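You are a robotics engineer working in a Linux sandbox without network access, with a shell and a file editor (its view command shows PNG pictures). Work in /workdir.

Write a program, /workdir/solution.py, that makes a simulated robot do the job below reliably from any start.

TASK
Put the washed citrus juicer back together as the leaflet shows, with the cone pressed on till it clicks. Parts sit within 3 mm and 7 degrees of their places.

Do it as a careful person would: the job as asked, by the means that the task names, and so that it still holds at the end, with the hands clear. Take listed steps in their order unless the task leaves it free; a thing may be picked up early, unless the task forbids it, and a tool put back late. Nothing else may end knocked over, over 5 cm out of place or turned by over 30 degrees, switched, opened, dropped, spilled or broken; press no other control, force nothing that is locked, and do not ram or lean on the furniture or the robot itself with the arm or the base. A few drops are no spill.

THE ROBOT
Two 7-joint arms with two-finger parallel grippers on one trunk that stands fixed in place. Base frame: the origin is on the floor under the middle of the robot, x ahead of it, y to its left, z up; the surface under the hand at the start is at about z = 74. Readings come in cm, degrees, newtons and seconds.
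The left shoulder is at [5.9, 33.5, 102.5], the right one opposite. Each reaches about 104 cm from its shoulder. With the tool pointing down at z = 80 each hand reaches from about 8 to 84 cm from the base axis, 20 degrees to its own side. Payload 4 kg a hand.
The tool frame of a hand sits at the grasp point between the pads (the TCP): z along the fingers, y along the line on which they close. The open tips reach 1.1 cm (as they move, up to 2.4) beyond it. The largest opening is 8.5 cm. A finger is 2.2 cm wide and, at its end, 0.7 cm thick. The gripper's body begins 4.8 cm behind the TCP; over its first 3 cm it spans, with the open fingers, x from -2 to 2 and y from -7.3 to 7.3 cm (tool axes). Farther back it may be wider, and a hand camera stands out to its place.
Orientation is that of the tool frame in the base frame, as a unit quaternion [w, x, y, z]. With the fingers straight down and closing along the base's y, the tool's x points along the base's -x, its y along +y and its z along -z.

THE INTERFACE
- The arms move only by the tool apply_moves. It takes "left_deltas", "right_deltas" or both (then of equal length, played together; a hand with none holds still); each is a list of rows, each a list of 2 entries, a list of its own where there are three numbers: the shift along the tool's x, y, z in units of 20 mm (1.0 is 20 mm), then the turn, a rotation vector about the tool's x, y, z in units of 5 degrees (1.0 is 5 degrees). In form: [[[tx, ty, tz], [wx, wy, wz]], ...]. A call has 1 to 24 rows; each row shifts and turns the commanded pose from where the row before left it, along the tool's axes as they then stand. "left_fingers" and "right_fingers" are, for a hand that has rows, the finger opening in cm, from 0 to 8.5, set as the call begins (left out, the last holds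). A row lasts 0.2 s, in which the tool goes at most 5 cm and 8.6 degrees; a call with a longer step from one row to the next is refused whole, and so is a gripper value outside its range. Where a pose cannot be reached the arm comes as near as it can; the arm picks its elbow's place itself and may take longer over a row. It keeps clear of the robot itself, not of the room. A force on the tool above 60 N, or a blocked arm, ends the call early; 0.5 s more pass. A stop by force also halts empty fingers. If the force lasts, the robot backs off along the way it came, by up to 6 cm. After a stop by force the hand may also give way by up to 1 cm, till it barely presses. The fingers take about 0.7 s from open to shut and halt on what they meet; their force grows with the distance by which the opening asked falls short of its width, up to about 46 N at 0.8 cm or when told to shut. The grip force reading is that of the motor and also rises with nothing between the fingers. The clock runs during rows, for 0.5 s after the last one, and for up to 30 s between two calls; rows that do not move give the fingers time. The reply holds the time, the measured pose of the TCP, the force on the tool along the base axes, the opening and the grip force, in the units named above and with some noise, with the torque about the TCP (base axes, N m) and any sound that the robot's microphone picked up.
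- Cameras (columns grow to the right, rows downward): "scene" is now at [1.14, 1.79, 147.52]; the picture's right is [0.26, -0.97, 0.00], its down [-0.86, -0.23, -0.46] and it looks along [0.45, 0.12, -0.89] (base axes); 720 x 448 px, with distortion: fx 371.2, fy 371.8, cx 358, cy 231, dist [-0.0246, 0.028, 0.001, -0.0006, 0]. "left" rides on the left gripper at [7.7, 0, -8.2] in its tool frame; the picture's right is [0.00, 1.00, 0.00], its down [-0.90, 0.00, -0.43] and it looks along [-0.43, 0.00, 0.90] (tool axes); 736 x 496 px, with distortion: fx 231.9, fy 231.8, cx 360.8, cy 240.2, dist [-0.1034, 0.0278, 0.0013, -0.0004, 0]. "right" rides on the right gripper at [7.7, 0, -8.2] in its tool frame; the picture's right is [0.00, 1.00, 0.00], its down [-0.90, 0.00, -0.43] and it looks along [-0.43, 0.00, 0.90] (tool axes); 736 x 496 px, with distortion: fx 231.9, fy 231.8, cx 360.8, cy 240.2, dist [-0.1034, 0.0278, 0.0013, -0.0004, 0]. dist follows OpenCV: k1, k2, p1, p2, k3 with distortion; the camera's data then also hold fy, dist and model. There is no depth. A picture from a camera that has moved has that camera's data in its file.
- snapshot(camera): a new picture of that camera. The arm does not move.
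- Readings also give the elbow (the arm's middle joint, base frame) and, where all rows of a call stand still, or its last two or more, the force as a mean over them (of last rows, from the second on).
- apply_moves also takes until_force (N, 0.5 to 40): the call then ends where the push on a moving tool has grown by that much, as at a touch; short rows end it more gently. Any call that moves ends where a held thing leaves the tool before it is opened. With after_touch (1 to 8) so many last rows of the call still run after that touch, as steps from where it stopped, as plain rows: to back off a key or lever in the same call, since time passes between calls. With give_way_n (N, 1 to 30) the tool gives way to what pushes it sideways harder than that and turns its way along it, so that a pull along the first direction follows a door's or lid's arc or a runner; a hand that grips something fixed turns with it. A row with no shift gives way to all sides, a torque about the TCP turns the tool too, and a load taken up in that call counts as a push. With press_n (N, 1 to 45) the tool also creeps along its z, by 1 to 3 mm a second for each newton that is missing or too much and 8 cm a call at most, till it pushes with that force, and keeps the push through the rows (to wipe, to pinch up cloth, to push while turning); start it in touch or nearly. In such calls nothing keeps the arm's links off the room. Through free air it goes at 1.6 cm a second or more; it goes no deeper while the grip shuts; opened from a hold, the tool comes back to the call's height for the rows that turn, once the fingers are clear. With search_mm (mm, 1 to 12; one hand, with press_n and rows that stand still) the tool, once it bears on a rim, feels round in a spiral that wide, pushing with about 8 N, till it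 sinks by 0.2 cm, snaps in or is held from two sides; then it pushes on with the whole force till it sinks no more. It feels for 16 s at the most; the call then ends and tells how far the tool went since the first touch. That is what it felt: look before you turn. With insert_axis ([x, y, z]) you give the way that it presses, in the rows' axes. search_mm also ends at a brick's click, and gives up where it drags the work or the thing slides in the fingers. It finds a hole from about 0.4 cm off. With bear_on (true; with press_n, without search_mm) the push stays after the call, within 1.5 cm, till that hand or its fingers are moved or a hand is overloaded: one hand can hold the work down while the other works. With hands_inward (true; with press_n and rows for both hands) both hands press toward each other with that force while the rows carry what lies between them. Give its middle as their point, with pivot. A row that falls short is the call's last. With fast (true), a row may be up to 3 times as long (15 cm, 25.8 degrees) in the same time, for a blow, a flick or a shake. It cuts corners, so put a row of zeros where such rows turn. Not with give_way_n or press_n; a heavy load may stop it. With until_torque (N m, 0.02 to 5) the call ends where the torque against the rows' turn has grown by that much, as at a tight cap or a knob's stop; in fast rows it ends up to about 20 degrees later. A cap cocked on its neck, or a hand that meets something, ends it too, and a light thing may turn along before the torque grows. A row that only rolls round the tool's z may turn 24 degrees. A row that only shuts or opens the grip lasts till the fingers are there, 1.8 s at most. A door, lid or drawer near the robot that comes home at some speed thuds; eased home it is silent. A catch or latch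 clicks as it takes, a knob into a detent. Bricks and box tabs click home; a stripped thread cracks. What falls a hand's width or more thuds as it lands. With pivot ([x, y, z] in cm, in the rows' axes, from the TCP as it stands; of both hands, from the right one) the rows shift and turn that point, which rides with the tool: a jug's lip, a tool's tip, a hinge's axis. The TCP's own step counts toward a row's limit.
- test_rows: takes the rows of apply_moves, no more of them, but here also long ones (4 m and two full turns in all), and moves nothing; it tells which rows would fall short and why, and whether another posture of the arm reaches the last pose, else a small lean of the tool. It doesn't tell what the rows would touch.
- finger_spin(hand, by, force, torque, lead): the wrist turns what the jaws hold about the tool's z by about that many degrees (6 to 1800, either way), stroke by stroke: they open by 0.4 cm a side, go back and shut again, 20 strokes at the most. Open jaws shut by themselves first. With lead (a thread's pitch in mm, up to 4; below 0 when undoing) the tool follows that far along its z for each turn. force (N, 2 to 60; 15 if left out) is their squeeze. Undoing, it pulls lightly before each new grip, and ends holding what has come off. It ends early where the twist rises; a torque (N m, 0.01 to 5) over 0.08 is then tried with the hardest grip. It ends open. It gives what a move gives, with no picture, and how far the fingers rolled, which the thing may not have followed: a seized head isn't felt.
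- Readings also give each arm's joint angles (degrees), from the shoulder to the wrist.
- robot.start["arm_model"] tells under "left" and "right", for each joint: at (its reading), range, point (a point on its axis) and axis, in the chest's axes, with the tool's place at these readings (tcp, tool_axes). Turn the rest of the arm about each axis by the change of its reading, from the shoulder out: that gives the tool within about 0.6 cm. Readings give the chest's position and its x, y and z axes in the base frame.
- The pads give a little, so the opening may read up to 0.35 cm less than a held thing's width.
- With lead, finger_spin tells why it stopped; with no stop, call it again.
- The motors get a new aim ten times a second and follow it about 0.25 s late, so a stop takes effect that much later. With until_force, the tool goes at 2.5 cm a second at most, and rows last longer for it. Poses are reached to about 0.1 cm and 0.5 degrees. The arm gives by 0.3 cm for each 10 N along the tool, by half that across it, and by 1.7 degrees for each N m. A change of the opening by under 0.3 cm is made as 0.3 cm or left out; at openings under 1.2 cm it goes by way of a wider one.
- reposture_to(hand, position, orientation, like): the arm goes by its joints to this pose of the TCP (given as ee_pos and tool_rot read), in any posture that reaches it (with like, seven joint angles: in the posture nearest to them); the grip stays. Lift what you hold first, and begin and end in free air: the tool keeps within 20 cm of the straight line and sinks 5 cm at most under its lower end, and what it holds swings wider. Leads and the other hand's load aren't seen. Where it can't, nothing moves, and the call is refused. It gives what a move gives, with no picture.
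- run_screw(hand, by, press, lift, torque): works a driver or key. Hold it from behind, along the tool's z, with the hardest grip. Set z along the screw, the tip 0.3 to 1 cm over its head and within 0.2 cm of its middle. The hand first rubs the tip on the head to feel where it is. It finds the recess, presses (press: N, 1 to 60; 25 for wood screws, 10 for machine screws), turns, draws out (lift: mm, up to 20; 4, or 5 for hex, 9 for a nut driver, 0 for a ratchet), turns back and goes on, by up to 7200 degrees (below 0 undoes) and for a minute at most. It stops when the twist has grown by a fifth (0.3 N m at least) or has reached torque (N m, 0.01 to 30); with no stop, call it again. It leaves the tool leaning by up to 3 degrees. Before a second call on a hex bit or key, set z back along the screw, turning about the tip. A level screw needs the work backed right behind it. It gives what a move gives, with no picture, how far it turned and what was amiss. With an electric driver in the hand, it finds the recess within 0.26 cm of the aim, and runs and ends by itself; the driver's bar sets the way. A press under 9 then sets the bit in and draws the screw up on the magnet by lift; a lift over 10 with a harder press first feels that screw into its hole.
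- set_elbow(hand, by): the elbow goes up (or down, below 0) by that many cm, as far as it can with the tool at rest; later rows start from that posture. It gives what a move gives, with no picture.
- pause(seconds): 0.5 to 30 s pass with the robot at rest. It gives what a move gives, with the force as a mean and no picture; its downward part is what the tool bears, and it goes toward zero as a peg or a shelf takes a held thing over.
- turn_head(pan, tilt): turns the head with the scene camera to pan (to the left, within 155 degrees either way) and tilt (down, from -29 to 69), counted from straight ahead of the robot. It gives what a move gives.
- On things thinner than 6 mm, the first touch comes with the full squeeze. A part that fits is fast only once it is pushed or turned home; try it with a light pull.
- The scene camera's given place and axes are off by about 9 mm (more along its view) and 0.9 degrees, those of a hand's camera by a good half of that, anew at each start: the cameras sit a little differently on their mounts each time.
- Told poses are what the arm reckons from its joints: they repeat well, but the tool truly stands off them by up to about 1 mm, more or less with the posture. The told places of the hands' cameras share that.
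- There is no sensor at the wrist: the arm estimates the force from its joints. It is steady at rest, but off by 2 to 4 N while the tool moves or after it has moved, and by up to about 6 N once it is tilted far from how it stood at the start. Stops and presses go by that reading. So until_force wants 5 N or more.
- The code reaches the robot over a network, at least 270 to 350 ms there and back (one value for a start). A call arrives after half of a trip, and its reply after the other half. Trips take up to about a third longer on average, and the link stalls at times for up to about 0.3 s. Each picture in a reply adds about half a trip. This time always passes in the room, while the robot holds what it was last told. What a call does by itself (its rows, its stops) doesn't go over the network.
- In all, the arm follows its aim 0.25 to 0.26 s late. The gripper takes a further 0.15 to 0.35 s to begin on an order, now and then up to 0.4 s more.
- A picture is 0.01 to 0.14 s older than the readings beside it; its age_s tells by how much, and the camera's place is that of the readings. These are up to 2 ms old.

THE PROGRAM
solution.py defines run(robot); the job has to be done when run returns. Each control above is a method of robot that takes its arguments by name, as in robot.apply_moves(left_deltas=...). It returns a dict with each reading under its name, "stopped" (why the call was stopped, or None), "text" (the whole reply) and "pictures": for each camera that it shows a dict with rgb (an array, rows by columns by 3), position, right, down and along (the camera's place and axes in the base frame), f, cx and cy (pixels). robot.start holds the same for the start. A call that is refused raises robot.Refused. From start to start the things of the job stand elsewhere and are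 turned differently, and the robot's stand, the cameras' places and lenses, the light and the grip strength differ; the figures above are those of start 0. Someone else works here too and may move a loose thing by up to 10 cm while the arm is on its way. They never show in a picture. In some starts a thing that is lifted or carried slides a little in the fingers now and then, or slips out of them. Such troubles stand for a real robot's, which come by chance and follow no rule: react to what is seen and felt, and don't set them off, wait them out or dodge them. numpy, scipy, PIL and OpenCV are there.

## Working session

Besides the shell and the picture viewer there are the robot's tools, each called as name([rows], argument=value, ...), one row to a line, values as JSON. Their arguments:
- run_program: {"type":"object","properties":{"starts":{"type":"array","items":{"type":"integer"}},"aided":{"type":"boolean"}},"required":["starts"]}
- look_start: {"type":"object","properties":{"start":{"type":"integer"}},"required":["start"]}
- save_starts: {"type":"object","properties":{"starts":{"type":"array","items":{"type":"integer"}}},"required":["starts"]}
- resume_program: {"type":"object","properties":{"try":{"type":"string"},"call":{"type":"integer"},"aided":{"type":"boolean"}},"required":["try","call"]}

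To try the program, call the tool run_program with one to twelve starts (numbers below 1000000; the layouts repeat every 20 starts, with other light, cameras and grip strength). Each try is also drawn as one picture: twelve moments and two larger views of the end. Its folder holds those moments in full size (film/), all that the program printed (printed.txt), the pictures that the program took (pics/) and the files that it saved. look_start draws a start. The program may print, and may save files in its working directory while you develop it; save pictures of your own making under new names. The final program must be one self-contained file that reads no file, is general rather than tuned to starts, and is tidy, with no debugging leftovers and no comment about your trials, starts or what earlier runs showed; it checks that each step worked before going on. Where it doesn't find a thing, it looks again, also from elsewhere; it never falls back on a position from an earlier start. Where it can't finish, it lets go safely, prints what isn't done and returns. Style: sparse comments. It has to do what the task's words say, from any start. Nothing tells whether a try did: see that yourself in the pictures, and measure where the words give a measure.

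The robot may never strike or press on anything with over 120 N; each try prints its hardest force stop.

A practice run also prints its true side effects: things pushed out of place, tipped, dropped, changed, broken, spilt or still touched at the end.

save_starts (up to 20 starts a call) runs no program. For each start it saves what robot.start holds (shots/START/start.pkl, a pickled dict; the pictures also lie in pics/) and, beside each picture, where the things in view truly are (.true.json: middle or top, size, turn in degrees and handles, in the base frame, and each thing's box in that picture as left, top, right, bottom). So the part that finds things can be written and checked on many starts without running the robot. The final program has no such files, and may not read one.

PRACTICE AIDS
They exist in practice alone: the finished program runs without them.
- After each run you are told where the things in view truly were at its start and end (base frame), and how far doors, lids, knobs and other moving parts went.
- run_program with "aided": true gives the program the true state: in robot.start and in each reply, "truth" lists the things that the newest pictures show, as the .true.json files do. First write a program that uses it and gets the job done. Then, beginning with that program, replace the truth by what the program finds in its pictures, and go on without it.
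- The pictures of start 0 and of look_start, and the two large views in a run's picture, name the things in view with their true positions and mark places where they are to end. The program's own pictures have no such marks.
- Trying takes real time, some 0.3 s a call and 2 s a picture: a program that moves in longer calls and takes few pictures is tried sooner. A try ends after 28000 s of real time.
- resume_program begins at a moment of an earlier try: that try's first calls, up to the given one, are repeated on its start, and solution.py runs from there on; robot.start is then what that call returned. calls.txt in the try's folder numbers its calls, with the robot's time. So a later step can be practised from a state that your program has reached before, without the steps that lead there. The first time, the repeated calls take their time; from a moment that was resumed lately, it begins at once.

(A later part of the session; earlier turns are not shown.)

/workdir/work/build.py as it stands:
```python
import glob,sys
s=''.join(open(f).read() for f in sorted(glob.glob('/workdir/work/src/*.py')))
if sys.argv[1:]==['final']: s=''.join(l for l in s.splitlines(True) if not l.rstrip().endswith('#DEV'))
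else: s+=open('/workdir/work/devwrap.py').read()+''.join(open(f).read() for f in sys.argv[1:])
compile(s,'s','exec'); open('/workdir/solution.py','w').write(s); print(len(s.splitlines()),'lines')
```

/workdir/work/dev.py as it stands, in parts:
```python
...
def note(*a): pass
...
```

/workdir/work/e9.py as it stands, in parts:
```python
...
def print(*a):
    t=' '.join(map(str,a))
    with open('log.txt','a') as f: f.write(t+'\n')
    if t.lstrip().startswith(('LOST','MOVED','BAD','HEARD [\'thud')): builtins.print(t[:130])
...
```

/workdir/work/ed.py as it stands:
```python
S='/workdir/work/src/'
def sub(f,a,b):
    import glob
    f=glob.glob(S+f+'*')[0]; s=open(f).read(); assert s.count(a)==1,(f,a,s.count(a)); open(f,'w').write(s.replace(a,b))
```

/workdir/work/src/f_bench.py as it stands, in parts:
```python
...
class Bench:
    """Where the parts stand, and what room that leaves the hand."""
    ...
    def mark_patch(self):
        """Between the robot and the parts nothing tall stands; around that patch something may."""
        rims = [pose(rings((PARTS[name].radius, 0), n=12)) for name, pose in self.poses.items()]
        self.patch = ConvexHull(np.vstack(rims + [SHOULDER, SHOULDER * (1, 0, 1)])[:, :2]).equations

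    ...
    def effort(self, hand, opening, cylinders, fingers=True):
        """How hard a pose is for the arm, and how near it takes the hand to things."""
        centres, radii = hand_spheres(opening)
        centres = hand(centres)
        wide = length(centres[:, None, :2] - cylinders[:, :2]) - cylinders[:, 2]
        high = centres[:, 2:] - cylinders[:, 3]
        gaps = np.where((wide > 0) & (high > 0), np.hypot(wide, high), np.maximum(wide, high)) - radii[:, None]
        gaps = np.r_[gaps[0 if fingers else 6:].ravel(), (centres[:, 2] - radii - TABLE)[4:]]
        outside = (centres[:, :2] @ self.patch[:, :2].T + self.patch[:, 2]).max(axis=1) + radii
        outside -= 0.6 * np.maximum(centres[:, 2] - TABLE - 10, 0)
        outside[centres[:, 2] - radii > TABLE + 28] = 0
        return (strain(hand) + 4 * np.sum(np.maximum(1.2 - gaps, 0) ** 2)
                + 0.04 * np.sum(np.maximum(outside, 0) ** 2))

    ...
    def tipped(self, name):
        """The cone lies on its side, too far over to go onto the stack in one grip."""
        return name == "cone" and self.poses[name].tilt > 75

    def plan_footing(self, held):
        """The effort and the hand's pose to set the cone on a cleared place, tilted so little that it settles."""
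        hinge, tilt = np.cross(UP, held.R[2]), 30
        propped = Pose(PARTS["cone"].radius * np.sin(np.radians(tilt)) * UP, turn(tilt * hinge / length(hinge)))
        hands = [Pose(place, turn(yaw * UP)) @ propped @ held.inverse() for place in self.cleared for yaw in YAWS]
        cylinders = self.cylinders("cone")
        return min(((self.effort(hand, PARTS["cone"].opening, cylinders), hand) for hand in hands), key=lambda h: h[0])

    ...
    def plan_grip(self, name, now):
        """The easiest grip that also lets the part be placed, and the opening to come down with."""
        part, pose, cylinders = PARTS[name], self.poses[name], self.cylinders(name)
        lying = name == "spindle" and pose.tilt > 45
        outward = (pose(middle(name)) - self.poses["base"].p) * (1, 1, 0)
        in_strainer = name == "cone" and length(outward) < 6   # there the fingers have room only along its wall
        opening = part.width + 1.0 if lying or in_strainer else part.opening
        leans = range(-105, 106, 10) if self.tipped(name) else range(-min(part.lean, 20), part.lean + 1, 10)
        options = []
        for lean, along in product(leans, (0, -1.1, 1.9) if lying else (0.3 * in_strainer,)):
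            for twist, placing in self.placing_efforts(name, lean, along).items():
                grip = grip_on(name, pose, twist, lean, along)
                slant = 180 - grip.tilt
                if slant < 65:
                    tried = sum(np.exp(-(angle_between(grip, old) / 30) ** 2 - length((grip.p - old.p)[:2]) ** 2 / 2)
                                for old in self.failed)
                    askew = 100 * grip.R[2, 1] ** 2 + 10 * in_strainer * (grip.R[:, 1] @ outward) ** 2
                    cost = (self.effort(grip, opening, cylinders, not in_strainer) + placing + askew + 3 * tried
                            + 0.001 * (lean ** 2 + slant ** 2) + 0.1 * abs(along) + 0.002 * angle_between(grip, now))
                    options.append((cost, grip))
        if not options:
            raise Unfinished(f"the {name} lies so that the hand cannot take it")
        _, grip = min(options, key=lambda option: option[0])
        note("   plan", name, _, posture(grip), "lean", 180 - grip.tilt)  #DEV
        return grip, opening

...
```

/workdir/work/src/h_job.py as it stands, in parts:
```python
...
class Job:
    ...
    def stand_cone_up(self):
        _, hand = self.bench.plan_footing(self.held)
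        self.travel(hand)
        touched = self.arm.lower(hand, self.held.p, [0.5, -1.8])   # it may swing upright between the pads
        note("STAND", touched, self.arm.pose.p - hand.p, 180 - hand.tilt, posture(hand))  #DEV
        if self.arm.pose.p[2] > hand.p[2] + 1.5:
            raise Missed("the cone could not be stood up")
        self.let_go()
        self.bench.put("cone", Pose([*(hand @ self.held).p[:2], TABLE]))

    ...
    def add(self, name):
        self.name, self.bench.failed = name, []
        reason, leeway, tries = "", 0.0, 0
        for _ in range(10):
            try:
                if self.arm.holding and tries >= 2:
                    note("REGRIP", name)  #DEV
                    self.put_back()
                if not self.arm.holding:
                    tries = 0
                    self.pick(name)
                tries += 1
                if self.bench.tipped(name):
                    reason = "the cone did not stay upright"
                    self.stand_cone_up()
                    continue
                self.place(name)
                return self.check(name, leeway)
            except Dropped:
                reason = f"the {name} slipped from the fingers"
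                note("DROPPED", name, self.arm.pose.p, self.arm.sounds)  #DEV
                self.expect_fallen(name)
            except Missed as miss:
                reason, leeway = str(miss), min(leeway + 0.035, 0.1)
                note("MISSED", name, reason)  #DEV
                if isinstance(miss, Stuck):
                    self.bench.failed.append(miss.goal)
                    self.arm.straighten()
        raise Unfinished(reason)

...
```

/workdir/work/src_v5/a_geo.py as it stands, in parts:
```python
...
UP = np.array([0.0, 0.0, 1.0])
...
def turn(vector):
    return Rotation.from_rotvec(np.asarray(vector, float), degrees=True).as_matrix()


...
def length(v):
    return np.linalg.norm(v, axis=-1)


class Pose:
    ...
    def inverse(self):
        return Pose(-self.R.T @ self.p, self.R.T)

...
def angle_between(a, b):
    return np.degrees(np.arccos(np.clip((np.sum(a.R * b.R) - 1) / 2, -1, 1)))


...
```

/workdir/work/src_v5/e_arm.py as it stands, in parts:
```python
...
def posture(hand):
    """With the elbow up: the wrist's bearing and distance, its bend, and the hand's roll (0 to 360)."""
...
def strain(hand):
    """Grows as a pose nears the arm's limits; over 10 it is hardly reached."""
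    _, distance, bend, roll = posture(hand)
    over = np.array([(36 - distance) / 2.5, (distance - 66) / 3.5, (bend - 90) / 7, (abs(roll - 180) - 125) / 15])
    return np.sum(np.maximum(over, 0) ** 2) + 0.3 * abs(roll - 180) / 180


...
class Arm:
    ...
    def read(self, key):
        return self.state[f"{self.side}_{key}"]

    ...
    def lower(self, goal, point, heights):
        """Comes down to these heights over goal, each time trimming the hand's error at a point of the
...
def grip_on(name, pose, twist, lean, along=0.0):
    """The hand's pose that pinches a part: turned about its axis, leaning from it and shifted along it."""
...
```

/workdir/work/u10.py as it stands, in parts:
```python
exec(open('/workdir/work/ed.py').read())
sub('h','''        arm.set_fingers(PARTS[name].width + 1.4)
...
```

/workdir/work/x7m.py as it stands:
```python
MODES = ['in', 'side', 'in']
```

run_program(starts=[152,154,155,156,157,159], aided=true)

```text
start 152: the program ran to its end; ended at 835 s after 344 calls; force stops 0; side effects: none; picture: runs/039_start152/film.png
truly, at the start (base frame, cm): juicer motor base middle [51.4, 13.9, 77.9], turned -113.0 degrees; drive spindle middle [42.1, 38.6, 78.8], turned -72.0 degrees; juice jug middle [36.2, -7.9, 77.4], turned 178.0 degrees; pulp strainer middle [62.1, 45.9, 75.5], turned -84.0 degrees; dust cover middle [57.1, -10.0, 77.8], turned -89.0 degrees; reamer cone middle [46.3, 48.8, 76.6], turned 35.0 degrees; spindle holder middle [42.1, 38.6, 75.0], turned -72.0 degrees; ice pack middle [39.5, -36.5, 75.1], turned -90.0 degrees; short divider middle [52.3, -45.0, 77.4], turned -90.0 degrees; long divider middle [56.4, -45.0, 77.4], turned -90.0 degrees; leaflet middle [80.3, 13.8, 87.3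], turned -92.0 degrees; peg rack middle [54.5, -45.0, 75.5], turned -90.0 degrees; dressing pot middle [40.5, -46.0, 76.0], turned -90.0 degrees
truly, at the end (base frame, cm): juicer motor base middle [51.4, 13.9, 77.9], turned -113.0 degrees; drive spindle middle [51.4, 13.9, 84.6], turned -114.0 degrees; juice jug middle [51.3, 12.5, 83.6], turned -90.0 degrees; pulp strainer middle [51.3, 13.8, 87.5], turned -90.0 degrees; dust cover middle [51.3, 13.8, 91.2], turned -78.0 degrees; reamer cone middle [51.4, 13.9, 89.3], turned -61.0 degrees; dressing pot middle [40.5, -46.0, 76.0], turned -90.0 degrees; short divider middle [52.3, -45.0, 77.4], turned -90.0 degrees; ice pack middle [39.5, -36.5, 75.1], turned -90.0 degrees; spindle holder middle [41.5, 38.7, 75.0], turned -75.0 degrees; long divider middle [56.4, -45.0, 77.4], turned -90.0 degrees; peg rack middle [54.5, -45.0, 75.5], turned -90.0 degrees; lunch box middle [49.5, -65.5, 77.0], turned -90.0 degrees
DROPPED jug [37.57 -7.89 88.76] 
DROPPED jug [40.08 -9.27 89.85] 
TOUCHED strainer [0.36 -0.18 1.41]
AGAIN strainer
DROPPED strainer [49.86 36.31 93.31] 
SABOTAGE in [1.00 -1.73 0.00]
DROPPED cone [52.47 12.18 93.14] 
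STAND True [-0.09 -0.01 -0.02] 55.22 [-29.82 36.45 48.23 188.38]
SABOTAGE side [56.00 26.56 77.30] 2.49
DROPPED cone [54.62 28.33 92.15] 
HUNT cone
DROPPED cone [53.57 30.72 84.73] 
AGAIN cone
AGAIN cone
AGAIN cone
HUNT cone
STAND True [0.01 0.05 -1.21] 34.78 [0.31 63.65 85.15 179.75]
SABOTAGE in [1.93 2.30 0.00]
DROPPED cone [51.31 33.89 93.31] 
HUNT cone
STAND True [0.11 -0.05 0.03] 45.28 [-63.13 36.04 31.27 166.75]

start 154: the program ran to its end; ended at 556 s after 249 calls; force stops 0; side effects: none; picture: runs/039_start154/film.png
truly, at the start (base frame, cm): juicer motor base middle [43.9, 2.9, 77.9], turned 180.0 degrees; drive spindle middle [30.5, 21.5, 78.8], turned -63.0 degrees; juice jug middle [32.6, -17.3, 77.4], turned -83.0 degrees; pulp strainer middle [45.1, 26.8, 75.5], turned 6.0 degrees; dust cover middle [50.6, -20.9, 77.8], turned -90.0 degrees; reamer cone middle [31.8, 9.1, 76.6], turned -5.0 degrees; leaflet middle [72.7, 7.7, 87.3], turned -83.0 degrees; spindle holder middle [30.5, 21.5, 75.0], turned -63.0 degrees; ice pack middle [34.5, -51.5, 75.1], turned -90.0 degrees; short divider middle [47.3, -60.0, 77.4], turned -90.0 degrees; long divider middle [51.4, -60.0, 77.4], turned -90.0 degrees
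truly, at the end (base frame, cm): juicer motor base middle [43.9, 2.9, 77.9], turned 180.0 degrees; juice jug middle [43.8, 1.5, 83.6], turned -92.0 degrees; pulp strainer middle [43.8, 2.9, 87.5], turned 96.0 degrees; dust cover middle [43.9, 2.9, 91.2], turned -80.0 degrees; reamer cone middle [43.8, 2.8, 89.3], turned -153.0 degrees; ice pack middle [34.5, -51.5, 75.1], turned -90.0 degrees; spindle holder middle [30.5, 21.5, 75.0], turned -63.0 degrees; dressing pot middle [35.5, -61.0, 76.0], turned -90.0 degrees; short divider middle [47.3, -60.0, 77.4], turned -90.0 degrees; long divider middle [51.4, -60.0, 77.4], turned -90.0 degrees; peg rack middle [49.5, -60.0, 75.5], turned -90.0 degrees
SEARCH jug
MISSED strainer the strainer did not go down to its seat
HUNT base
SABOTAGE in [2.00 0.00 0.00]
DROPPED cone [45.87 2.92 93.22] 
STAND True [0.06 -0.05 -0.08] 45.05 [-50.64 36.04 30.19 192.29]
SABOTAGE side [43.10 29.79 77.30] 11.04
DROPPED cone [33.04 -17.38 94.69] 
SABOTAGE in [-0.69 3.94 0.00]
DROPPED cone [43.08 6.77 93.22]

start 155: the program ran to its end; ended at 578 s after 264 calls; force stops 0; side effects: none; picture: runs/039_start155/film.png
truly, at the start (base frame, cm): juicer motor base middle [49.9, 17.3, 77.9], turned 5.0 degrees; drive spindle middle [32.0, 28.9, 78.8], turned -73.0 degrees; juice jug middle [35.1, -4.4, 77.4], turned -82.0 degrees; pulp strainer middle [47.2, 48.3, 75.5], turned -123.0 degrees; dust cover middle [54.7, -12.3, 77.8], turned 8.0 degrees; reamer cone middle [56.0, 33.8, 76.6], turned -180.0 degrees; spindle holder middle [32.0, 28.9, 75.0], turned -73.0 degrees; ice pack middle [39.5, -36.5, 75.1], turned -90.0 degrees; leaflet middle [77.4, 13.9, 87.3], turned -85.0 degrees; short divider middle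 [52.3, -45.0, 77.4], turned -90.0 degrees; dressing pot middle [40.5, -46.0, 76.0], turned -90.0 degrees; long divider middle [56.4, -45.0, 77.4], turned -90.0 degrees; peg rack middle [54.5, -45.0, 75.5], turned -90.0 degrees
truly, at the end (base frame, cm): juicer motor base middle [49.9, 17.3, 77.9], turned 5.0 degrees; juice jug middle [49.7, 16.0, 83.6], turned -100.0 degrees; pulp strainer middle [49.9, 17.3, 87.5], turned -120.0 degrees; dust cover middle [49.8, 17.4, 91.2], turned 26.0 degrees; reamer cone middle [49.9, 17.3, 89.3], turned 80.0 degrees; dressing pot middle [40.5, -46.0, 76.0], turned -90.0 degrees; spindle holder middle [32.0, 28.9, 75.0], turned -73.0 degrees; short divider middle [52.3, -45.0, 77.4], turned -90.0 degrees; ice pack middle [39.5, -36.5, 75.1], turned -90.0 degrees; long divider middle [56.4, -45.0, 77.4], turned -90.0 degrees; peg rack middle [54.5, -45.0, 75.5], turned -90.0 degrees; lunch box middle [49.5, -65.5, 77.0], turned -90.0 degrees
AGAIN jug
SABOTAGE in [-0.69 3.94 0.00]
DROPPED cone [48.78 21.46 93.38] 
SABOTAGE side [54.45 30.04 77.30] 6.17
MISSED cone the arm could not get there
SABOTAGE in [-2.82 -1.03 0.00]
DROPPED cone [46.95 16.13 93.83] 
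HUNT strainer
SEARCH strainer
MOVED stack
FEEL cone 0.15 nd): it sank and bears again, or is held from two sides; the comm
DROPPED cover [54.61 -11.98 90.25] snap
DROPPED cover [54.36 -13.01 93.40] snap
SLIDE cover [-0.17 0.03 0.00]
SLIDE cover [0.17 -0.10 0.00]

start 156: the program ran to its end; ended at 612 s after 252 calls; force stops 0; side effects: none; picture: runs/039_start156/film.png
truly, at the start (base frame, cm): juicer motor base middle [44.6, 14.6, 77.9], turned -83.0 degrees; drive spindle middle [29.9, 30.4, 78.8], turned -116.0 degrees; juice jug middle [31.4, -5.9, 77.4], turned 6.0 degrees; pulp strainer middle [49.5, 38.7, 75.5], turned 136.0 degrees; dust cover middle [50.7, -4.0, 77.8], turned -95.0 degrees; reamer cone middle [27.2, 43.0, 76.6], turned -38.0 degrees; ice pack middle [34.5, -36.5, 75.1], turned -90.0 degrees; spindle holder middle [29.9, 30.4, 75.0], turned -116.0 degrees; short divider middle [47.3, -45.0, 77.4], turned -90.0 degrees; leaflet middle [70.8, 13.1, 87.3], turned -91.0 degrees; long divider middle [51.4, -45.0, 77.4], turned -90.0 degrees; dressing pot middle [35.5, -46.0, 76.0], turned -90.0 degrees; peg rack middle [49.5, -45.0, 75.5], turned -90.0 degrees
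truly, at the end (base frame, cm): juicer motor base middle [40.1, 7.0, 77.9], turned -81.0 degrees; juice jug middle [40.2, 5.6, 83.6], turned -90.0 degrees; pulp strainer middle [40.1, 7.0, 87.5], turned 137.0 degrees; dust cover middle [40.1, 7.0, 91.2], turned -95.0 degrees; reamer cone middle [40.1, 7.0, 89.3], turned 81.0 degrees; dressing pot middle [35.5, -46.0, 76.0], turned -90.0 degrees; short divider middle [47.3, -45.0, 77.4], turned -90.0 degrees; spindle holder middle [29.9, 30.4, 75.0], turned -116.0 degrees; long divider middle [51.4, -45.0, 77.4], turned -90.0 degrees; ice pack middle [34.5, -36.5, 75.1], turned -90.0 degrees; peg rack middle [49.5, -45.0, 75.5], turned -90.0 degrees; lunch box middle [44.5, -65.5, 77.0], turned -90.0 degrees
MOVED base
SABOTAGE in [-1.73 1.00 0.00]
DROPPED cone [38.65 8.00 93.25] 
STAND True [0.02 -0.00 -0.12] 45.26 [-23.35 39.45 50.36 147.39]
SABOTAGE side [47.50 41.66 77.30] 26.39
DROPPED cone [49.00 39.88 92.32] 
HUNT cone
STAND True [-0.01 0.04 -0.13] 55.14 [-28.38 31.73 54.20 176.90]
SABOTAGE in [-1.37 -3.76 0.00]
DROPPED cone [38.93 3.06 93.26]

start 157: the program ran to its end; ended at 642 s after 232 calls; force stops 0; side effects: none; picture: runs/039_start157/film.png
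truly, at the start (base frame, cm): juicer motor base middle [47.2, 19.2, 77.9], turned -156.0 degrees; drive spindle middle [30.9, 33.7, 78.8], turned -101.0 degrees; juice jug middle [32.6, -6.2, 77.4], turned -106.0 degrees; pulp strainer middle [46.8, 40.1, 75.5], turned -119.0 degrees; dust cover middle [50.7, -5.5, 77.8], turned 81.0 degrees; reamer cone middle [28.5, 17.2, 76.6], turned -143.0 degrees; spindle holder middle [30.9, 33.7, 75.0], turned -101.0 degrees; leaflet middle [73.7, 9.2, 87.3], turned -96.0 degrees; ice pack middle [34.5, -36.5, 75.1], turned -90.0 degrees
truly, at the end (base frame, cm): juicer motor base middle [47.2, 19.2, 77.9], turned -156.0 degrees; drive spindle middle [47.2, 19.2, 84.6], turned -89.0 degrees; juice jug middle [47.2, 17.9, 83.6], turned -90.0 degrees; pulp strainer middle [47.3, 19.1, 87.5], turned -118.0 degrees; dust cover middle [50.7, -5.5, 77.8], turned 81.0 degrees; reamer cone middle [52.7, 37.1, 76.1], turned 126.0 degrees; dressing pot middle [35.5, -46.0, 76.0], turned -90.0 degrees; short divider middle [47.3, -45.0, 77.4], turned -90.0 degrees; long divider middle [51.4, -45.0, 77.4], turned -90.0 degrees; spindle holder middle [30.9, 33.7, 75.0], turned -101.0 degrees; ice pack middle [34.5, -36.5, 75.1], turned -90.0 degrees; peg rack middle [49.5, -45.0, 75.5], turned -90.0 degrees; lunch box middle [44.5, -65.5, 77.0], turned -90.0 degrees
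SABOTAGE in [-1.37 -3.76 0.00]
DROPPED cone [46.05 15.03 93.06] 
SABOTAGE side [51.70 31.90 77.30] 24.96
DROPPED cone [52.01 34.25 97.83] 
HUNT cone
MISSED cone the arm could not get there
MISSED cone the arm could not get there
REGRIP cone
MISSED cone the arm could not get there
MISSED cone the arm could not get there
REGRIP cone
MISSED cone the arm could not get there
MISSED cone the arm could not get there
REGRIP cone
MISSED cone the arm could not get there
MISSED cone the arm could not get there
Stopped: the arm could not get there.
Not in place: cone, cover.
The cone is not pressed home.

start 159: the program ran to its end; ended at 633 s after 258 calls; force stops 0; side effects: none; picture: runs/039_start159/film.png
truly, at the start (base frame, cm): juicer motor base middle [45.2, 9.1, 77.9], turned 87.0 degrees; drive spindle middle [30.6, 19.7, 78.8], turned -60.0 degrees; juice jug middle [28.4, -3.5, 77.4], turned -88.0 degrees; pulp strainer middle [54.6, 43.9, 75.5], turned 178.0 degrees; dust cover middle [45.8, -9.7, 77.8], turned -22.0 degrees; reamer cone middle [41.8, 30.1, 76.6], turned -37.0 degrees; spindle holder middle [30.6, 19.7, 75.0], turned -60.0 degrees; ice pack middle [34.5, -41.5, 75.1], turned -90.0 degrees; long divider middle [51.4, -50.0, 77.4], turned -90.0 degrees; short divider middle [47.3, -50.0, 77.4], turned -90.0 degrees; leaflet middle [75.2, 10.2, 87.3], turned -92.0 degrees; peg rack middle [49.5, -50.0, 75.5], turned -90.0 degrees; dressing pot middle [35.5, -51.0, 76.0], turned -90.0 degrees
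truly, at the end (base frame, cm): juicer motor base middle [45.2, 9.1, 77.9], turned 87.0 degrees; drive spindle middle [45.2, 9.1, 84.6], turned -93.0 degrees; juice jug middle [45.1, 7.7, 83.6], turned -90.0 degrees; pulp strainer middle [45.2, 9.1, 87.5], turned 178.0 degrees; dust cover middle [45.2, 9.1, 91.2], turned -22.0 degrees; reamer cone middle [45.2, 9.1, 89.3], turned 107.0 degrees; dressing pot middle [35.5, -51.0, 76.0], turned -90.0 degrees; short divider middle [47.3, -50.0, 77.4], turned -90.0 degrees; ice pack middle [34.5, -41.5, 75.1], turned -90.0 degrees; spindle holder middle [30.6, 19.7, 75.0], turned -60.0 degrees; long divider middle [51.4, -50.0, 77.4], turned -90.0 degrees; peg rack middle [49.5, -50.0, 75.5], turned -90.0 degrees; lunch box middle [44.5, -70.5, 77.0], turned -90.0 degrees
SABOTAGE in [-2.82 -1.03 0.00]
DROPPED cone [42.40 8.07 93.20] 
SABOTAGE side [39.25 19.52 77.30] 4.62
DROPPED cone [38.96 21.80 95.74] 
HUNT cone
STAND True [0.07 0.00 -0.05] 45.13 [-10.50 35.21 38.91 161.73]
SABOTAGE in [1.00 -1.73 0.00]
DROPPED cone [45.91 7.54 93.05] 
STAND True [-0.00 -0.02 -0.12] 44.79 [-10.27 35.47 38.64 161.51]
SLIDE cover [0.08 -0.14 0.00]
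```

```bash
cd /workdir && awk '/SABOTAGE side/{p=1} p' runs/039_start157/log.txt | cut -c1-190 | head -24; echo; awk '/SABOTAGE in/{p++} p==2' runs/039_start155/log.txt | grep -v "press" | cut -c1-150 | sed -n '8,30p'; echo; grep -n -B3 -A16 "MISSED strainer" runs/039_start154/log.txt | cut -c1-170; grep -B6 "SEARCH jug" runs/039_start154/log.txt | cut -c1-150
```

```text
 31 266.4 SABOTAGE side [51.70 31.90 77.30] 24.96
 31 283.8 DROPPED cone [52.01 34.25 97.83] 
 31 286.7    plan cone 2.07 [11.19 41.09 31.11 260.54] lean 20.00
 32 289.9 HUNT cone
 36 310.4    found cone 0.99e[-0.13 0.01 0.18]t122.5/121 0.98e[-0.12 -0.01 0.15]t121.3/121 0.98e[-0.13 -0.01 0.16]t121.4/121
 36 310.4    plan cone 19.47 [14.08 49.76 51.01 219.54] lean 18.00
 37 336.3    track cone 0.97 e[-0.11 0.00 0.09]t122.1/121
 37 336.3    plan cone 19.36 [14.08 49.76 51.01 219.54] lean 18.00
 38 344.4    track cone 0.92 e[-0.10 -0.06 0.14]t122.1/121
 39 349.5    track cone 0.82 e[-0.07 -0.06 0.10]t122.3/121
 39 352.3    shut cone 5.56
 39 366.6 short [32.89 -4.30 77.59] [33.03 -4.52 89.29] 11.73 [49.60 63.60 47.60 138.20 -109.40 117.60 175.70] None
 39 366.6 MISSED cone the arm could not get there
 39 383.3 short [32.89 -4.30 77.59] [33.14 -4.46 89.03] 11.49 [49.70 63.60 47.80 138.00 -109.30 117.10 175.40] None
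 39 383.3 MISSED cone the arm could not get there
 39 392.1 REGRIP cone
 39 408.1    plan cone 19.36 [14.08 49.76 51.01 219.54] lean 18.00
 40 412.6    track cone 0.99 e[-0.09 0.08 0.09]t122.1/121
 40 412.6    plan cone 19.36 [14.08 49.76 51.01 219.54] lean 18.00
 41 420.4    track cone 0.92 e[-0.09 0.02 0.11]t122.1/121
 42 425.5    track cone 0.71 e[-0.07 -0.02 0.10]t122.3/121
 42 428.3    shut cone 5.59
 42 442.8 short [32.88 -4.20 77.68] [33.05 -4.38 88.51] 10.88 [49.50 64.70 47.00 138.60 -110.30 117.60 175.70] None
 42 442.8 MISSED cone the arm could not get there

 40 380.1    track cone 0.57 e[0.15 -0.04 -0.03]t71.6/71
 40 382.6    shut cone 5.53
 41 388.7    held cone 0.89 e[-0.02 -0.01 -0.09]t0.2/1 0.89 e[-0.02 -0.00 -0.09]t0.3/1 prior e[-0.04 0.05 -0.01]t0.1/1
 41 388.7    stack strainer 0.36 e[0.09 0.09 0.00]t0.0/0 shift [0.09 0.16 0.00]
 41 388.7 HUNT strainer
 45 405.5 SEARCH strainer
 47 417.5    held cone 0.79 e[-0.06 0.25 -0.13]t0.2/8 0.80 e[-0.06 0.24 -0.13]t0.6/8 prior e[-0.07 0.24 -0.05]t0.2/8
 47 417.5    stack strainer 0.58 e[-0.02 0.05 0.01]t0.0/0 shift [-1.06 -0.30 0.01]
 47 417.5    spot strainer 0.24 e[-0.02 0.06 0.00]t0.0/0
 47 417.5 MOVED stack
 48 419.9    held cone 0.76 e[-0.12 0.21 -0.09]t0.3/8 0.76 e[-0.12 0.21 -0.09]t0.4/8 prior e[-0.11 0.21 -0.08]t0.3/8
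 48 419.9    stack strainer 0.76 e[-0.04 0.03 0.01]t0.0/0 shift [-0.02 -0.04 0.01]
 48 428.5    sink True 0.89 [0.04 -0.17] [-0.10 -1.20 0.50]
 49 429.6    held cone 0.76 e[-0.05 0.29 -0.08]t0.2/8 0.72 e[-0.06 0.29 -0.09]t0.3/8 prior e[-0.06 0.29 -0.07]t0.3/8
 49 437.4 FEEL cone 0.15 nd): it sank and bears again, or is held from two sides; the comm
 50 441.7    on stack cone 0.83 e[-0.04 0.05 -0.00]t0.0/0
 50 441.7    loose cone 0.85 e[-0.03 0.04 0.10]t0.5/0
 50 441.7 check cone
 50 455.2    heard snap
 50 457.1    plan cover 0.25 [-43.76 62.07 47.66 184.23] lean 10.00
 51 460.0    spot cover 0.79 e[0.02 -0.04 0.05]t0.0/0
 51 460.0    plan cover 0.21 [-43.49 62.26 47.84 183.92] lean 10.00
 52 466.2    track cover 0.84 e[0.04 -0.02 0.13]t0.7/0

65- 24 179.6    stack base 0.62 e[-0.07 -0.09 -0.01]t0.0/0 shift [-0.02 -0.05 -0.01]
66- 24 194.5    sink True 0.51 [-0.05 -0.07] [-0.10 -0.60 0.00]
67- 25 195.6    held strainer 0.76 e[0.01 0.03 -0.03]t0.3/1 0.76 e[0.01 0.02 -0.02]t0.4/1 prior e[0.02 0.04 -0.06]t0.5/1
68: 25 195.6 MISSED strainer the strainer did not go down to its seat
69- 26 199.7    held strainer 0.82 e[-0.08 0.05 0.01]t0.1/1 0.82 e[-0.08 0.05 0.01]t0.1/1 prior e[-0.09 0.04 0.04]t0.1/1
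70- 26 199.7    stack base 0.27 e[0.24 -0.42 0.01]t0.0/0 shift [0.30 -0.33 0.01]
71- 26 199.7 HUNT base
72- 31 220.6    held strainer 0.84 e[-0.02 -0.09 -0.05]t1.2/2 0.90 e[-0.06 -0.10 -0.15]t1.0/2 prior e[-0.08 -0.11 0.47]t0.4/2
73- 31 220.6    stack base 0.67 e[-0.03 -0.04 -0.01]t0.0/0 shift [-0.12 -0.01 -0.01]
74- 31 236.0    sink True -0.06 [0.03 0.01] [-0.80 0.50 1.60]
75- 32 237.1    held strainer 0.83 e[-0.02 -0.06 0.07]t0.6/0 0.83 e[-0.02 -0.06 0.08]t0.6/0 prior e[-0.01 -0.06 -0.06]t0.3/0
76- 33 241.9    on stack strainer 0.83 e[-0.02 -0.03 0.00]t0.0/0
77- 33 241.9    loose strainer 0.88 e[-0.03 -0.03 -0.02]t0.8/0
78- 33 241.9    on stack spindle 0.55 e[-0.05 -0.03 0.00]t0.0/0
79- 33 241.9    off strainer [0.03 -0.00]
80- 33 241.9 check strainer
81- 33 241.9    plan cone 0.44 [-43.42 35.94 30.93 63.42] lean 0.00
82- 34 250.6    spot cone 0.97 e[0.01 -0.03 0.00]t0.0/0
83- 34 250.6    plan cone 0.20 [-43.33 35.95 30.93 63.33] lean 0.00
84- 35 258.9    track cone 0.86 e[-0.01 0.00 -0.01]t0.1/0
  9  69.7    sink True -0.04 [-0.08 0.00] [-0.40 0.00 3.10]
  9  71.2    twist -24.00 -0.04 195.17 stopped in row 4 (left hand): the torque
  9  72.7    twist 5.00 -0.03 200.27 None
 10  77.5    on stack spindle 0.85 e[-0.05 -0.02 0.00]t0.0/0
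 10  77.5    loose spindle 0.85 e[-0.19 -0.07 -0.10]t0.4/0
 10  77.5 check spindle
 10  77.5 SEARCH jug
```

```bash
cd /workdir && grep -h "plan cone" runs/0{2[5-9],3[0-4]}*/log.txt | awk '{print int($NF+.5)}' | sort -n | uniq -c | tr '\n' ';'; python - <<'E'
exec(open('/workdir/work/ed.py').read())
sub('f','''                    tried = sum(np.exp(-(angle_between(grip, old) / 30) ** 2 - length((grip.p - old.p)[:2]) ** 2 / 2)
                                for old in self.failed)
''','')
sub('f',''' + placing + askew + 3 * tried
''',''' + placing + askew
''')
sub('f','''        """How hard a pose is for the arm, and how near it takes the hand to things."""
''','''        """How hard a pose is for the arm, how near it takes the hand to things, and whether it failed before."""
''')
sub('f','''        return (strain(hand) + 4 * np.sum(np.maximum(1.2 - gaps, 0) ** 2)
''','''        tried = sum(np.exp(-(angle_between(hand, old) / 30) ** 2 - length((hand.p - old.p)[:2]) ** 2 / 2)
                    for old in self.failed)
        return (strain(hand) + 3 * tried + 4 * np.sum(np.maximum(1.2 - gaps, 0) ** 2)
''')
sub('f','''        """The cone lies on its side, too far over to go onto the stack in one grip."""
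        return name == "cone" and self.poses[name].tilt > 75
''','''        """The cone lies too far over to go onto the stack in one grip."""
        return name == "cone" and self.poses[name].tilt > 45
''')
sub('h','''self.bench.failed.append(miss.goal)''','''self.bench.failed += 3 * [miss.goal]''')
sub('h','''        touched = self.arm.lower(hand, self.held.p, [0.5, -1.8])   # it may swing upright between the pads
        note("STAND", touched, self''','''        self.arm.lower(hand, self.held.p, [0.5, -1.8])   # it may swing upright between the pads
        note("STAND", self''')
E
cat > work/t58.py <<'E'
exec(open('/workdir/work/dev.py').read())
# the footing planned in 157, and the postures on the way to it
b=Bench(); b.poses=dict(base=Pose([47.2,19.2,74]),spindle=Pose([47.2,19.2,80.2]),jug=Pose([47.2,19.2,80.2],turn(-90*UP)),strainer=Pose([47.2,19.2,86]),cover=Pose([50.7,-5.5,74]))
b.poses['cone']=Pose([28.5,17.2,74]); keep=dict(b.poses); b.poses['jug']=Pose([32.6,-6.2,74]); b.poses['strainer']=Pose([46.8,40.1,74]); b.mark_patch(); b.poses=keep
b.holder=np.array([30.9,33.7,74]); b.cleared=[np.array([32.6,-6.2,74]),np.array([46.8,40.1,74])]
for lean in (-105,-95,-85,-75,75,85,95,105):
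    b.failed=[]
    for k in range(3):
        c,h=b.plan_footing(grip_on('cone',Pose(),0,lean).inverse()); print(lean,'%.1f'%c,h.p,np.array(posture(h)),'wrist',h.p-31*h.axis); b.failed+=3*[h]
E
python work/t58.py
```

```text
     18 0;     11 10;     65 20;-105 315.7 [32.6  -5.64 76.77] [-19.01  33.33  78.91 348.13] wrist [32.6 24.3 84.8]
-105 318.8 [32.07 -6.01 76.77] [-93.84  34.26  77.82  10.46] wrist [ 3.94  4.23 84.8 ]
-105 324.8 [32.6  -5.64 76.77] [-19.01  33.33  78.91 348.13] wrist [32.6 24.3 84.8]
-95 93.8 [32.15 -6.2  77.04] [-92.66  41.62  65.97 165.65] wrist [ 4.06 -6.2  90.15]
-95 99.2 [32.6  -5.75 77.04] [-22.68  31.47  66.58 353.85] wrist [32.6  22.34 90.15]
-95 102.8 [32.15 -6.2  77.04] [-92.66  41.62  65.97 165.65] wrist [ 4.06 -6.2  90.15]
-85 22.3 [32.32 -6.2  77.33] [-88.52  40.39  56.22 156.36] wrist [ 6.93 -6.2  95.11]
-85 31.3 [32.32 -6.2  77.33] [-88.52  40.39  56.22 156.36] wrist [ 6.93 -6.2  95.11]
-85 34.7 [32.6  -5.92 77.33] [-27.72  31.05  52.79   1.83] wrist [32.6  19.47 95.11]
-75 0.1 [32.63 -6.11 77.57] [-29.04  39.27  45.71 215.83] wrist [40.13 14.49 99.49]
-75 0.6 [32.5  -6.18 77.57] [-82.04  36.35  42.3  146.81] wrist [10.91 -2.38 99.49]
-75 5.8 [32.66 -6.12 77.57] [-29.2   46.9   56.44 218.04] wrist [46.75 10.67 99.49]
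75 0.1 [32.62 -6.1  77.57] [-30.55  35.57  41.48 199.35] wrist [36.42 15.49 99.49]
75 1.7 [32.51 -6.17 77.57] [-79.42  32.86  39.06 165.63] wrist [11.91  1.33 99.49]
75 2.4 [32.69 -6.15 77.57] [-32.08  54.1   68.18  35.89] wrist [51.67  4.81 99.49]
85 0.4 [32.32 -6.15 77.33] [-87.7   36.04  53.37 170.34] wrist [ 7.32 -1.74 95.11]
85 3.9 [32.6  -5.92 77.33] [-27.72  31.05  52.79 181.83] wrist [32.6  19.47 95.11]
85 9.3 [46.62 39.89 77.33] [-28.17  28.65  54.67 181.85] wrist [30.3  20.43 95.11]
95 2.2 [32.16 -6.12 77.04] [-92.32  36.9   64.49 177.88] wrist [ 4.49 -1.24 90.15]
95 3.5 [32.6  -5.75 77.04] [-22.68  31.47  66.58 173.85] wrist [32.6  22.34 90.15]
95 6.0 [46.51 39.76 77.04] [-34.09  29.9   65.86 189.72] wrist [28.45 18.24 90.15]
105 1.5 [32.6  -5.64 76.77] [-19.01  33.33  78.91 168.13] wrist [32.6 24.3 84.8]
105 2.7 [46.44 39.67 76.77] [-38.22  32.37  75.81 195.04] wrist [27.19 16.73 84.8 ]
105 4.0 [32.07 -6.01 76.77] [-93.84  34.26  77.82 190.46] wrist [ 3.94  4.23 84.8 ]
```

```bash
cd /workdir && echo "MODES = ['in', 'side', 'side']" > work/x7m.py; python work/build.py work/x7.py work/x7m.py
```

```text
1390 lines
```

run_program(starts=[157,160,161,163,167,168], aided=true)

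```text
start 157: the program ran to its end; ended at 663 s after 272 calls; force stops 0; side effects: none; picture: runs/040_start157/film.png
truly, at the start (base frame, cm): juicer motor base middle [47.2, 19.2, 77.9], turned -156.0 degrees; drive spindle middle [30.9, 33.7, 78.8], turned -101.0 degrees; juice jug middle [32.6, -6.2, 77.4], turned -106.0 degrees; pulp strainer middle [46.8, 40.1, 75.5], turned -119.0 degrees; dust cover middle [50.7, -5.5, 77.8], turned 81.0 degrees; reamer cone middle [28.5, 17.2, 76.6], turned -143.0 degrees; spindle holder middle [30.9, 33.7, 75.0], turned -101.0 degrees; leaflet middle [73.7, 9.2, 87.3], turned -96.0 degrees; ice pack middle [34.5, -36.5, 75.1], turned -90.0 degrees
truly, at the end (base frame, cm): juicer motor base middle [47.2, 19.2, 77.9], turned -156.0 degrees; drive spindle middle [47.2, 19.2, 84.6], turned -97.0 degrees; juice jug middle [47.2, 17.9, 83.6], turned -90.0 degrees; pulp strainer middle [47.2, 19.2, 87.5], turned -118.0 degrees; dust cover middle [47.2, 19.2, 91.2], turned 81.0 degrees; reamer cone middle [47.2, 19.2, 89.3], turned -13.0 degrees; dressing pot middle [35.5, -46.0, 76.0], turned -90.0 degrees; short divider middle [47.3, -45.0, 77.4], turned -90.0 degrees; spindle holder middle [30.9, 33.7, 75.0], turned -101.0 degrees; long divider middle [51.4, -45.0, 77.4], turned -90.0 degrees; ice pack middle [34.5, -36.5, 75.1], turned -90.0 degrees; peg rack middle [49.5, -45.0, 75.5], turned -90.0 degrees; lunch box middle [44.5, -65.5, 77.0], turned -90.0 degrees
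SABOTAGE in [-1.37 -3.76 0.00]
DROPPED cone [46.02 15.06 93.17] 
SABOTAGE side [51.73 31.89 77.30] 24.70
DROPPED cone [52.04 34.23 97.76] 
AGAIN cone
AGAIN cone
AGAIN cone
HUNT cone
MISSED cone the arm could not get there
STAND [-0.06 -0.00 0.15] 74.75 [-38.07 32.22 75.64 195.27]
SABOTAGE side [51.73 31.89 77.30] 15.15
DROPPED cone [49.87 33.19 92.17] 
HUNT cone
STAND [0.05 -0.04 -0.09] 54.89 [-87.00 34.66 53.27 172.41]

start 160: the program ran to its end; ended at 333 s after 143 calls; force stops 0; side effects: none; picture: runs/040_start160/film.png
truly, at the start (base frame, cm): juicer motor base middle [46.3, 17.5, 77.9], turned -95.0 degrees; drive spindle middle [30.4, 25.8, 78.8], turned -85.0 degrees; juice jug middle [38.9, -18.1, 77.4], turned -88.0 degrees; pulp strainer middle [43.0, 37.1, 75.5], turned 1.0 degrees; dust cover middle [54.5, -0.4, 77.8], turned 89.0 degrees; reamer cone middle [45.4, 51.0, 76.6], turned 75.0 degrees; spindle holder middle [30.4, 25.8, 75.0], turned -85.0 degrees; ice pack middle [39.5, -36.5, 75.1], turned -90.0 degrees; leaflet middle [79.0, 18.2, 87.3], turned -90.0 degrees; short divider middle [52.3, -45.0, 77.4], turned -90.0 degrees; long divider middle [56.4, -45.0, 77.4], turned -90.0 degrees; peg rack middle [54.5, -45.0, 75.5], turned -90.0 degrees; dressing pot middle [40.5, -46.0, 76.0], turned -90.0 degrees
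truly, at the end (base frame, cm): juicer motor base middle [46.3, 17.5, 77.9], turned -95.0 degrees; drive spindle middle [46.3, 17.5, 84.6], turned -96.0 degrees; juice jug middle [46.4, 16.1, 83.6], turned -90.0 degrees; pulp strainer middle [46.4, 17.4, 87.5], turned 1.0 degrees; dust cover middle [54.5, -0.4, 77.8], turned 89.0 degrees; reamer cone middle [39.0, -17.8, 76.6], turned 0.0 degrees; dressing pot middle [40.5, -46.0, 76.0], turned -90.0 degrees; spindle holder middle [30.4, 25.8, 75.0], turned -85.0 degrees; short divider middle [52.3, -45.0, 77.4], turned -90.0 degrees; ice pack middle [39.5, -36.5, 75.1], turned -90.0 degrees; long divider middle [56.4, -45.0, 77.4], turned -90.0 degrees; peg rack middle [54.5, -45.0, 75.5], turned -90.0 degrees; lunch box middle [49.5, -65.5, 77.0], turned -90.0 degrees
SABOTAGE in [2.00 0.00 0.00]
DROPPED cone [48.19 17.23 93.02] 
STAND [0.10 -0.04 -0.09] 44.79 [-54.81 38.30 24.25 182.86]
SABOTAGE side [40.99 40.06 77.30] 35.71
MISSED cone the arm could not get there
Stopped: it found no way there; nothing moved.
Not in place: cone, cover.
The cone is not pressed home.

start 161: the program ran to its end; ended at 863 s after 349 calls; force stops 0; side effects: none; picture: runs/040_start161/film.png
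truly, at the start (base frame, cm): juicer motor base middle [46.7, 21.8, 77.9], turned 7.0 degrees; drive spindle middle [28.4, 36.6, 78.8], turned -87.0 degrees; juice jug middle [30.4, -15.1, 77.4], turned -100.0 degrees; pulp strainer middle [47.2, 42.0, 75.5], turned 51.0 degrees; dust cover middle [47.5, -1.4, 77.8], turned 0.0 degrees; reamer cone middle [31.2, 49.1, 76.6], turned -153.0 degrees; spindle holder middle [28.4, 36.6, 75.0], turned -87.0 degrees; ice pack middle [34.5, -36.5, 75.1], turned -90.0 degrees; long divider middle [51.4, -45.0, 77.4], turned -90.0 degrees; short divider middle [47.3, -45.0, 77.4], turned -90.0 degrees; peg rack middle [49.5, -45.0, 75.5], turned -90.0 degrees; leaflet middle [73.0, 12.5, 87.3], turned -87.0 degrees; dressing pot middle [35.5, -46.0, 76.0], turned -90.0 degrees
truly, at the end (base frame, cm): juicer motor base middle [46.7, 21.8, 77.9], turned 7.0 degrees; drive spindle middle [46.7, 21.8, 84.6], turned -113.0 degrees; juice jug middle [46.7, 20.4, 83.6], turned -90.0 degrees; pulp strainer middle [46.7, 21.8, 87.5], turned 51.0 degrees; dust cover middle [46.7, 21.9, 91.2], turned 0.0 degrees; reamer cone middle [46.7, 21.8, 89.3], turned 84.0 degrees; dressing pot middle [35.5, -46.0, 76.0], turned -90.0 degrees; short divider middle [47.3, -45.0, 77.4], turned -90.0 degrees; long divider middle [51.4, -45.0, 77.4], turned -90.0 degrees; ice pack middle [34.5, -36.5, 75.1], turned -90.0 degrees; spindle holder middle [28.4, 36.6, 75.0], turned -87.0 degrees; peg rack middle [49.5, -45.0, 75.5], turned -90.0 degrees; lunch box middle [44.5, -65.5, 77.0], turned -90.0 degrees
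SABOTAGE in [1.93 2.30 0.00]
DROPPED cone [48.76 23.91 93.12] 
STAND [-0.03 0.00 -0.06] 4.77 [13.49 41.25 33.20 132.29]
SABOTAGE side [40.65 32.15 77.30] 23.81
DROPPED cone [39.14 33.94 92.22] 
HUNT cone
STAND [-0.07 0.02 -0.24] 55.06 [-37.21 37.12 50.08 190.17]
SABOTAGE side [51.26 34.44 77.30] 13.35
DROPPED cone [49.35 35.56 92.47] 
HUNT cone
DROPPED cone [47.43 37.38 85.59] 
AGAIN cone
AGAIN cone
AGAIN cone
HUNT cone
STAND [0.04 -0.09 -0.08] 45.03 [-41.69 38.36 37.63 202.68]
DROPPED cone [30.42 -13.89 86.36] 
HUNT cone
STAND [-0.01 -0.06 -0.11] 34.94 [-43.53 46.35 40.72 240.00]

start 163: the program ran to its end; ended at 392 s after 167 calls; force stops 0; side effects: none; picture: runs/040_start163/film.png
truly, at the start (base frame, cm): juicer motor base middle [55.2, 9.0, 77.9], turned 106.0 degrees; drive spindle middle [37.7, 22.7, 78.8], turned -101.0 degrees; juice jug middle [36.5, 5.9, 77.4], turned 91.0 degrees; pulp strainer middle [56.6, 34.3, 75.5], turned -62.0 degrees; dust cover middle [51.6, -14.8, 77.8], turned 72.0 degrees; reamer cone middle [38.7, 36.5, 76.6], turned 93.0 degrees; spindle holder middle [37.7, 22.7, 75.0], turned -101.0 degrees; leaflet middle [81.1, 4.6, 87.3], turned -95.0 degrees
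truly, at the end (base frame, cm): juicer motor base middle [55.3, 9.0, 77.9], turned 106.0 degrees; drive spindle middle [55.2, 9.0, 84.6], turned -132.0 degrees; juice jug middle [55.2, 7.7, 83.6], turned -89.0 degrees; pulp strainer middle [55.2, 9.0, 87.5], turned -51.0 degrees; dust cover middle [51.6, -14.8, 77.8], turned 72.0 degrees; reamer cone middle [52.4, 8.0, 89.4], turned 85.0 degrees; ice pack middle [39.5, -46.5, 75.1], turned -90.0 degrees; spindle holder middle [37.7, 22.7, 75.0], turned -101.0 degrees; dressing pot middle [40.5, -56.0, 76.0], turned -90.0 degrees; short divider middle [52.3, -55.0, 77.4], turned -90.0 degrees; long divider middle [56.4, -55.0, 77.4], turned -90.0 degrees; peg rack middle [54.5, -55.0, 75.5], turned -90.0 degrees
AGAIN jug
SABOTAGE in [-2.82 -1.03 0.00]
DROPPED cone [52.35 7.84 93.02] 
AGAIN cone
AGAIN cone
AGAIN cone
HUNT cone
SABOTAGE side [49.22 19.41 77.30] 22.98
MISSED cone the arm could not get there
Stopped: the arm could not get there.
Not in place: cone, cover.
The cone is not pressed home.

start 167: the program ran to its end; ended at 505 s after 194 calls; force stops 0; side effects: none; picture: runs/040_start167/film.png
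truly, at the start (base frame, cm): juicer motor base middle [47.2, 14.6, 77.9], turned 9.0 degrees; drive spindle middle [27.3, 16.0, 78.8], turned -63.0 degrees; juice jug middle [32.4, -14.3, 77.4], turned 104.0 degrees; pulp strainer middle [43.0, 38.7, 75.5], turned 9.0 degrees; dust cover middle [55.4, -8.0, 77.8], turned -92.0 degrees; reamer cone middle [26.5, 43.2, 76.6], turned 124.0 degrees; spindle holder middle [27.3, 16.0, 75.0], turned -63.0 degrees; leaflet middle [74.6, 21.8, 87.3], turned -89.0 degrees; ice pack middle [34.5, -41.5, 75.1], turned -90.0 degrees
truly, at the end (base frame, cm): juicer motor base middle [47.2, 14.6, 77.9], turned 9.0 degrees; drive spindle middle [47.2, 14.6, 84.6], turned -50.0 degrees; juice jug middle [47.2, 13.2, 83.6], turned -90.0 degrees; pulp strainer middle [47.2, 14.7, 87.5], turned 11.0 degrees; dust cover middle [55.4, -8.0, 77.8], turned -92.0 degrees; reamer cone middle [39.0, 45.9, 76.1], turned 86.0 degrees; dressing pot middle [35.5, -51.0, 76.0], turned -90.0 degrees; short divider middle [47.3, -50.0, 77.4], turned -90.0 degrees; ice pack middle [34.5, -41.5, 75.1], turned -90.0 degrees; long divider middle [51.4, -50.0, 77.4], turned -90.0 degrees; spindle holder middle [27.3, 16.0, 75.0], turned -63.0 degrees; peg rack middle [49.5, -50.0, 75.5], turned -90.0 degrees; lunch box middle [44.5, -70.5, 77.0], turned -90.0 degrees
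SABOTAGE in [-0.69 3.94 0.00]
DROPPED cone [46.61 18.61 93.24] 
SABOTAGE side [51.75 27.43 77.30] 10.21
DROPPED cone [49.85 28.91 95.93] 
AGAIN cone
AGAIN cone
AGAIN cone
HUNT cone
DROPPED cone [48.74 30.29 94.60] 
HUNT cone
MISSED cone the arm could not get there
Stopped: it found no way there; nothing moved.
Not in place: cone, cover.
The cone is not pressed home.

start 168: the program ran to its end; ended at 539 s after 208 calls; force stops 0; side effects: none; picture: runs/040_start168/film.png
truly, at the start (base frame, cm): juicer motor base middle [47.7, 17.0, 77.9], turned -90.0 degrees; drive spindle middle [35.7, 28.2, 78.8], turned -95.0 degrees; juice jug middle [34.2, -7.5, 77.4], turned -80.0 degrees; pulp strainer middle [42.6, 43.3, 75.5], turned -36.0 degrees; dust cover middle [54.4, -15.6, 77.8], turned -160.0 degrees; reamer cone middle [28.8, 13.9, 76.6], turned -38.0 degrees; ice pack middle [34.5, -36.5, 75.1], turned -90.0 degrees; short divider middle [47.3, -45.0, 77.4], turned -90.0 degrees; long divider middle [51.4, -45.0, 77.4], turned -90.0 degrees; peg rack middle [49.5, -45.0, 75.5], turned -90.0 degrees; spindle holder middle [35.7, 28.2, 75.0], turned -95.0 degrees; dressing pot middle [35.5, -46.0, 76.0], turned -90.0 degrees; leaflet middle [67.9, 21.1, 87.3], turned -87.0 degrees
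truly, at the end (base frame, cm): juicer motor base middle [44.0, 11.3, 77.9], turned -90.0 degrees; drive spindle middle [44.0, 11.3, 84.6], turned -90.0 degrees; juice jug middle [44.1, 9.9, 83.6], turned -90.0 degrees; pulp strainer middle [44.1, 11.4, 87.5], turned -40.0 degrees; dust cover middle [54.4, -15.6, 77.8], turned -160.0 degrees; reamer cone middle [35.4, -6.9, 76.6], turned 70.0 degrees; dressing pot middle [35.5, -46.0, 76.0], turned -90.0 degrees; short divider middle [47.3, -45.0, 77.4], turned -90.0 degrees; spindle holder middle [35.6, 27.9, 75.0], turned -90.0 degrees; long divider middle [51.4, -45.0, 77.4], turned -90.0 degrees; ice pack middle [34.5, -36.5, 75.1], turned -90.0 degrees; peg rack middle [49.5, -45.0, 75.5], turned -90.0 degrees; lunch box middle [44.5, -65.5, 77.0], turned -90.0 degrees; leaflet middle [67.9, 21.1, 87.3], turned -87.0 degrees
MOVED base
SABOTAGE in [1.93 2.30 0.00]
DROPPED cone [46.10 13.39 93.15] 
STAND [0.00 -0.01 0.07] 5.35 [-54.95 46.74 35.06 185.46]
SABOTAGE side [37.98 21.70 77.30] 15.21
DROPPED cone [39.26 23.74 92.24] 
AGAIN cone
AGAIN cone
AGAIN cone
HUNT cone
STAND [0.06 -0.07 0.15] 44.77 [-77.43 32.99 38.26 165.21]
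SABOTAGE side [48.60 24.00 77.30] 15.64
MISSED cone the arm could not get there
Stopped: it found no way there; nothing moved.
Not in place: cone, cover.
The cone is not pressed home.
```

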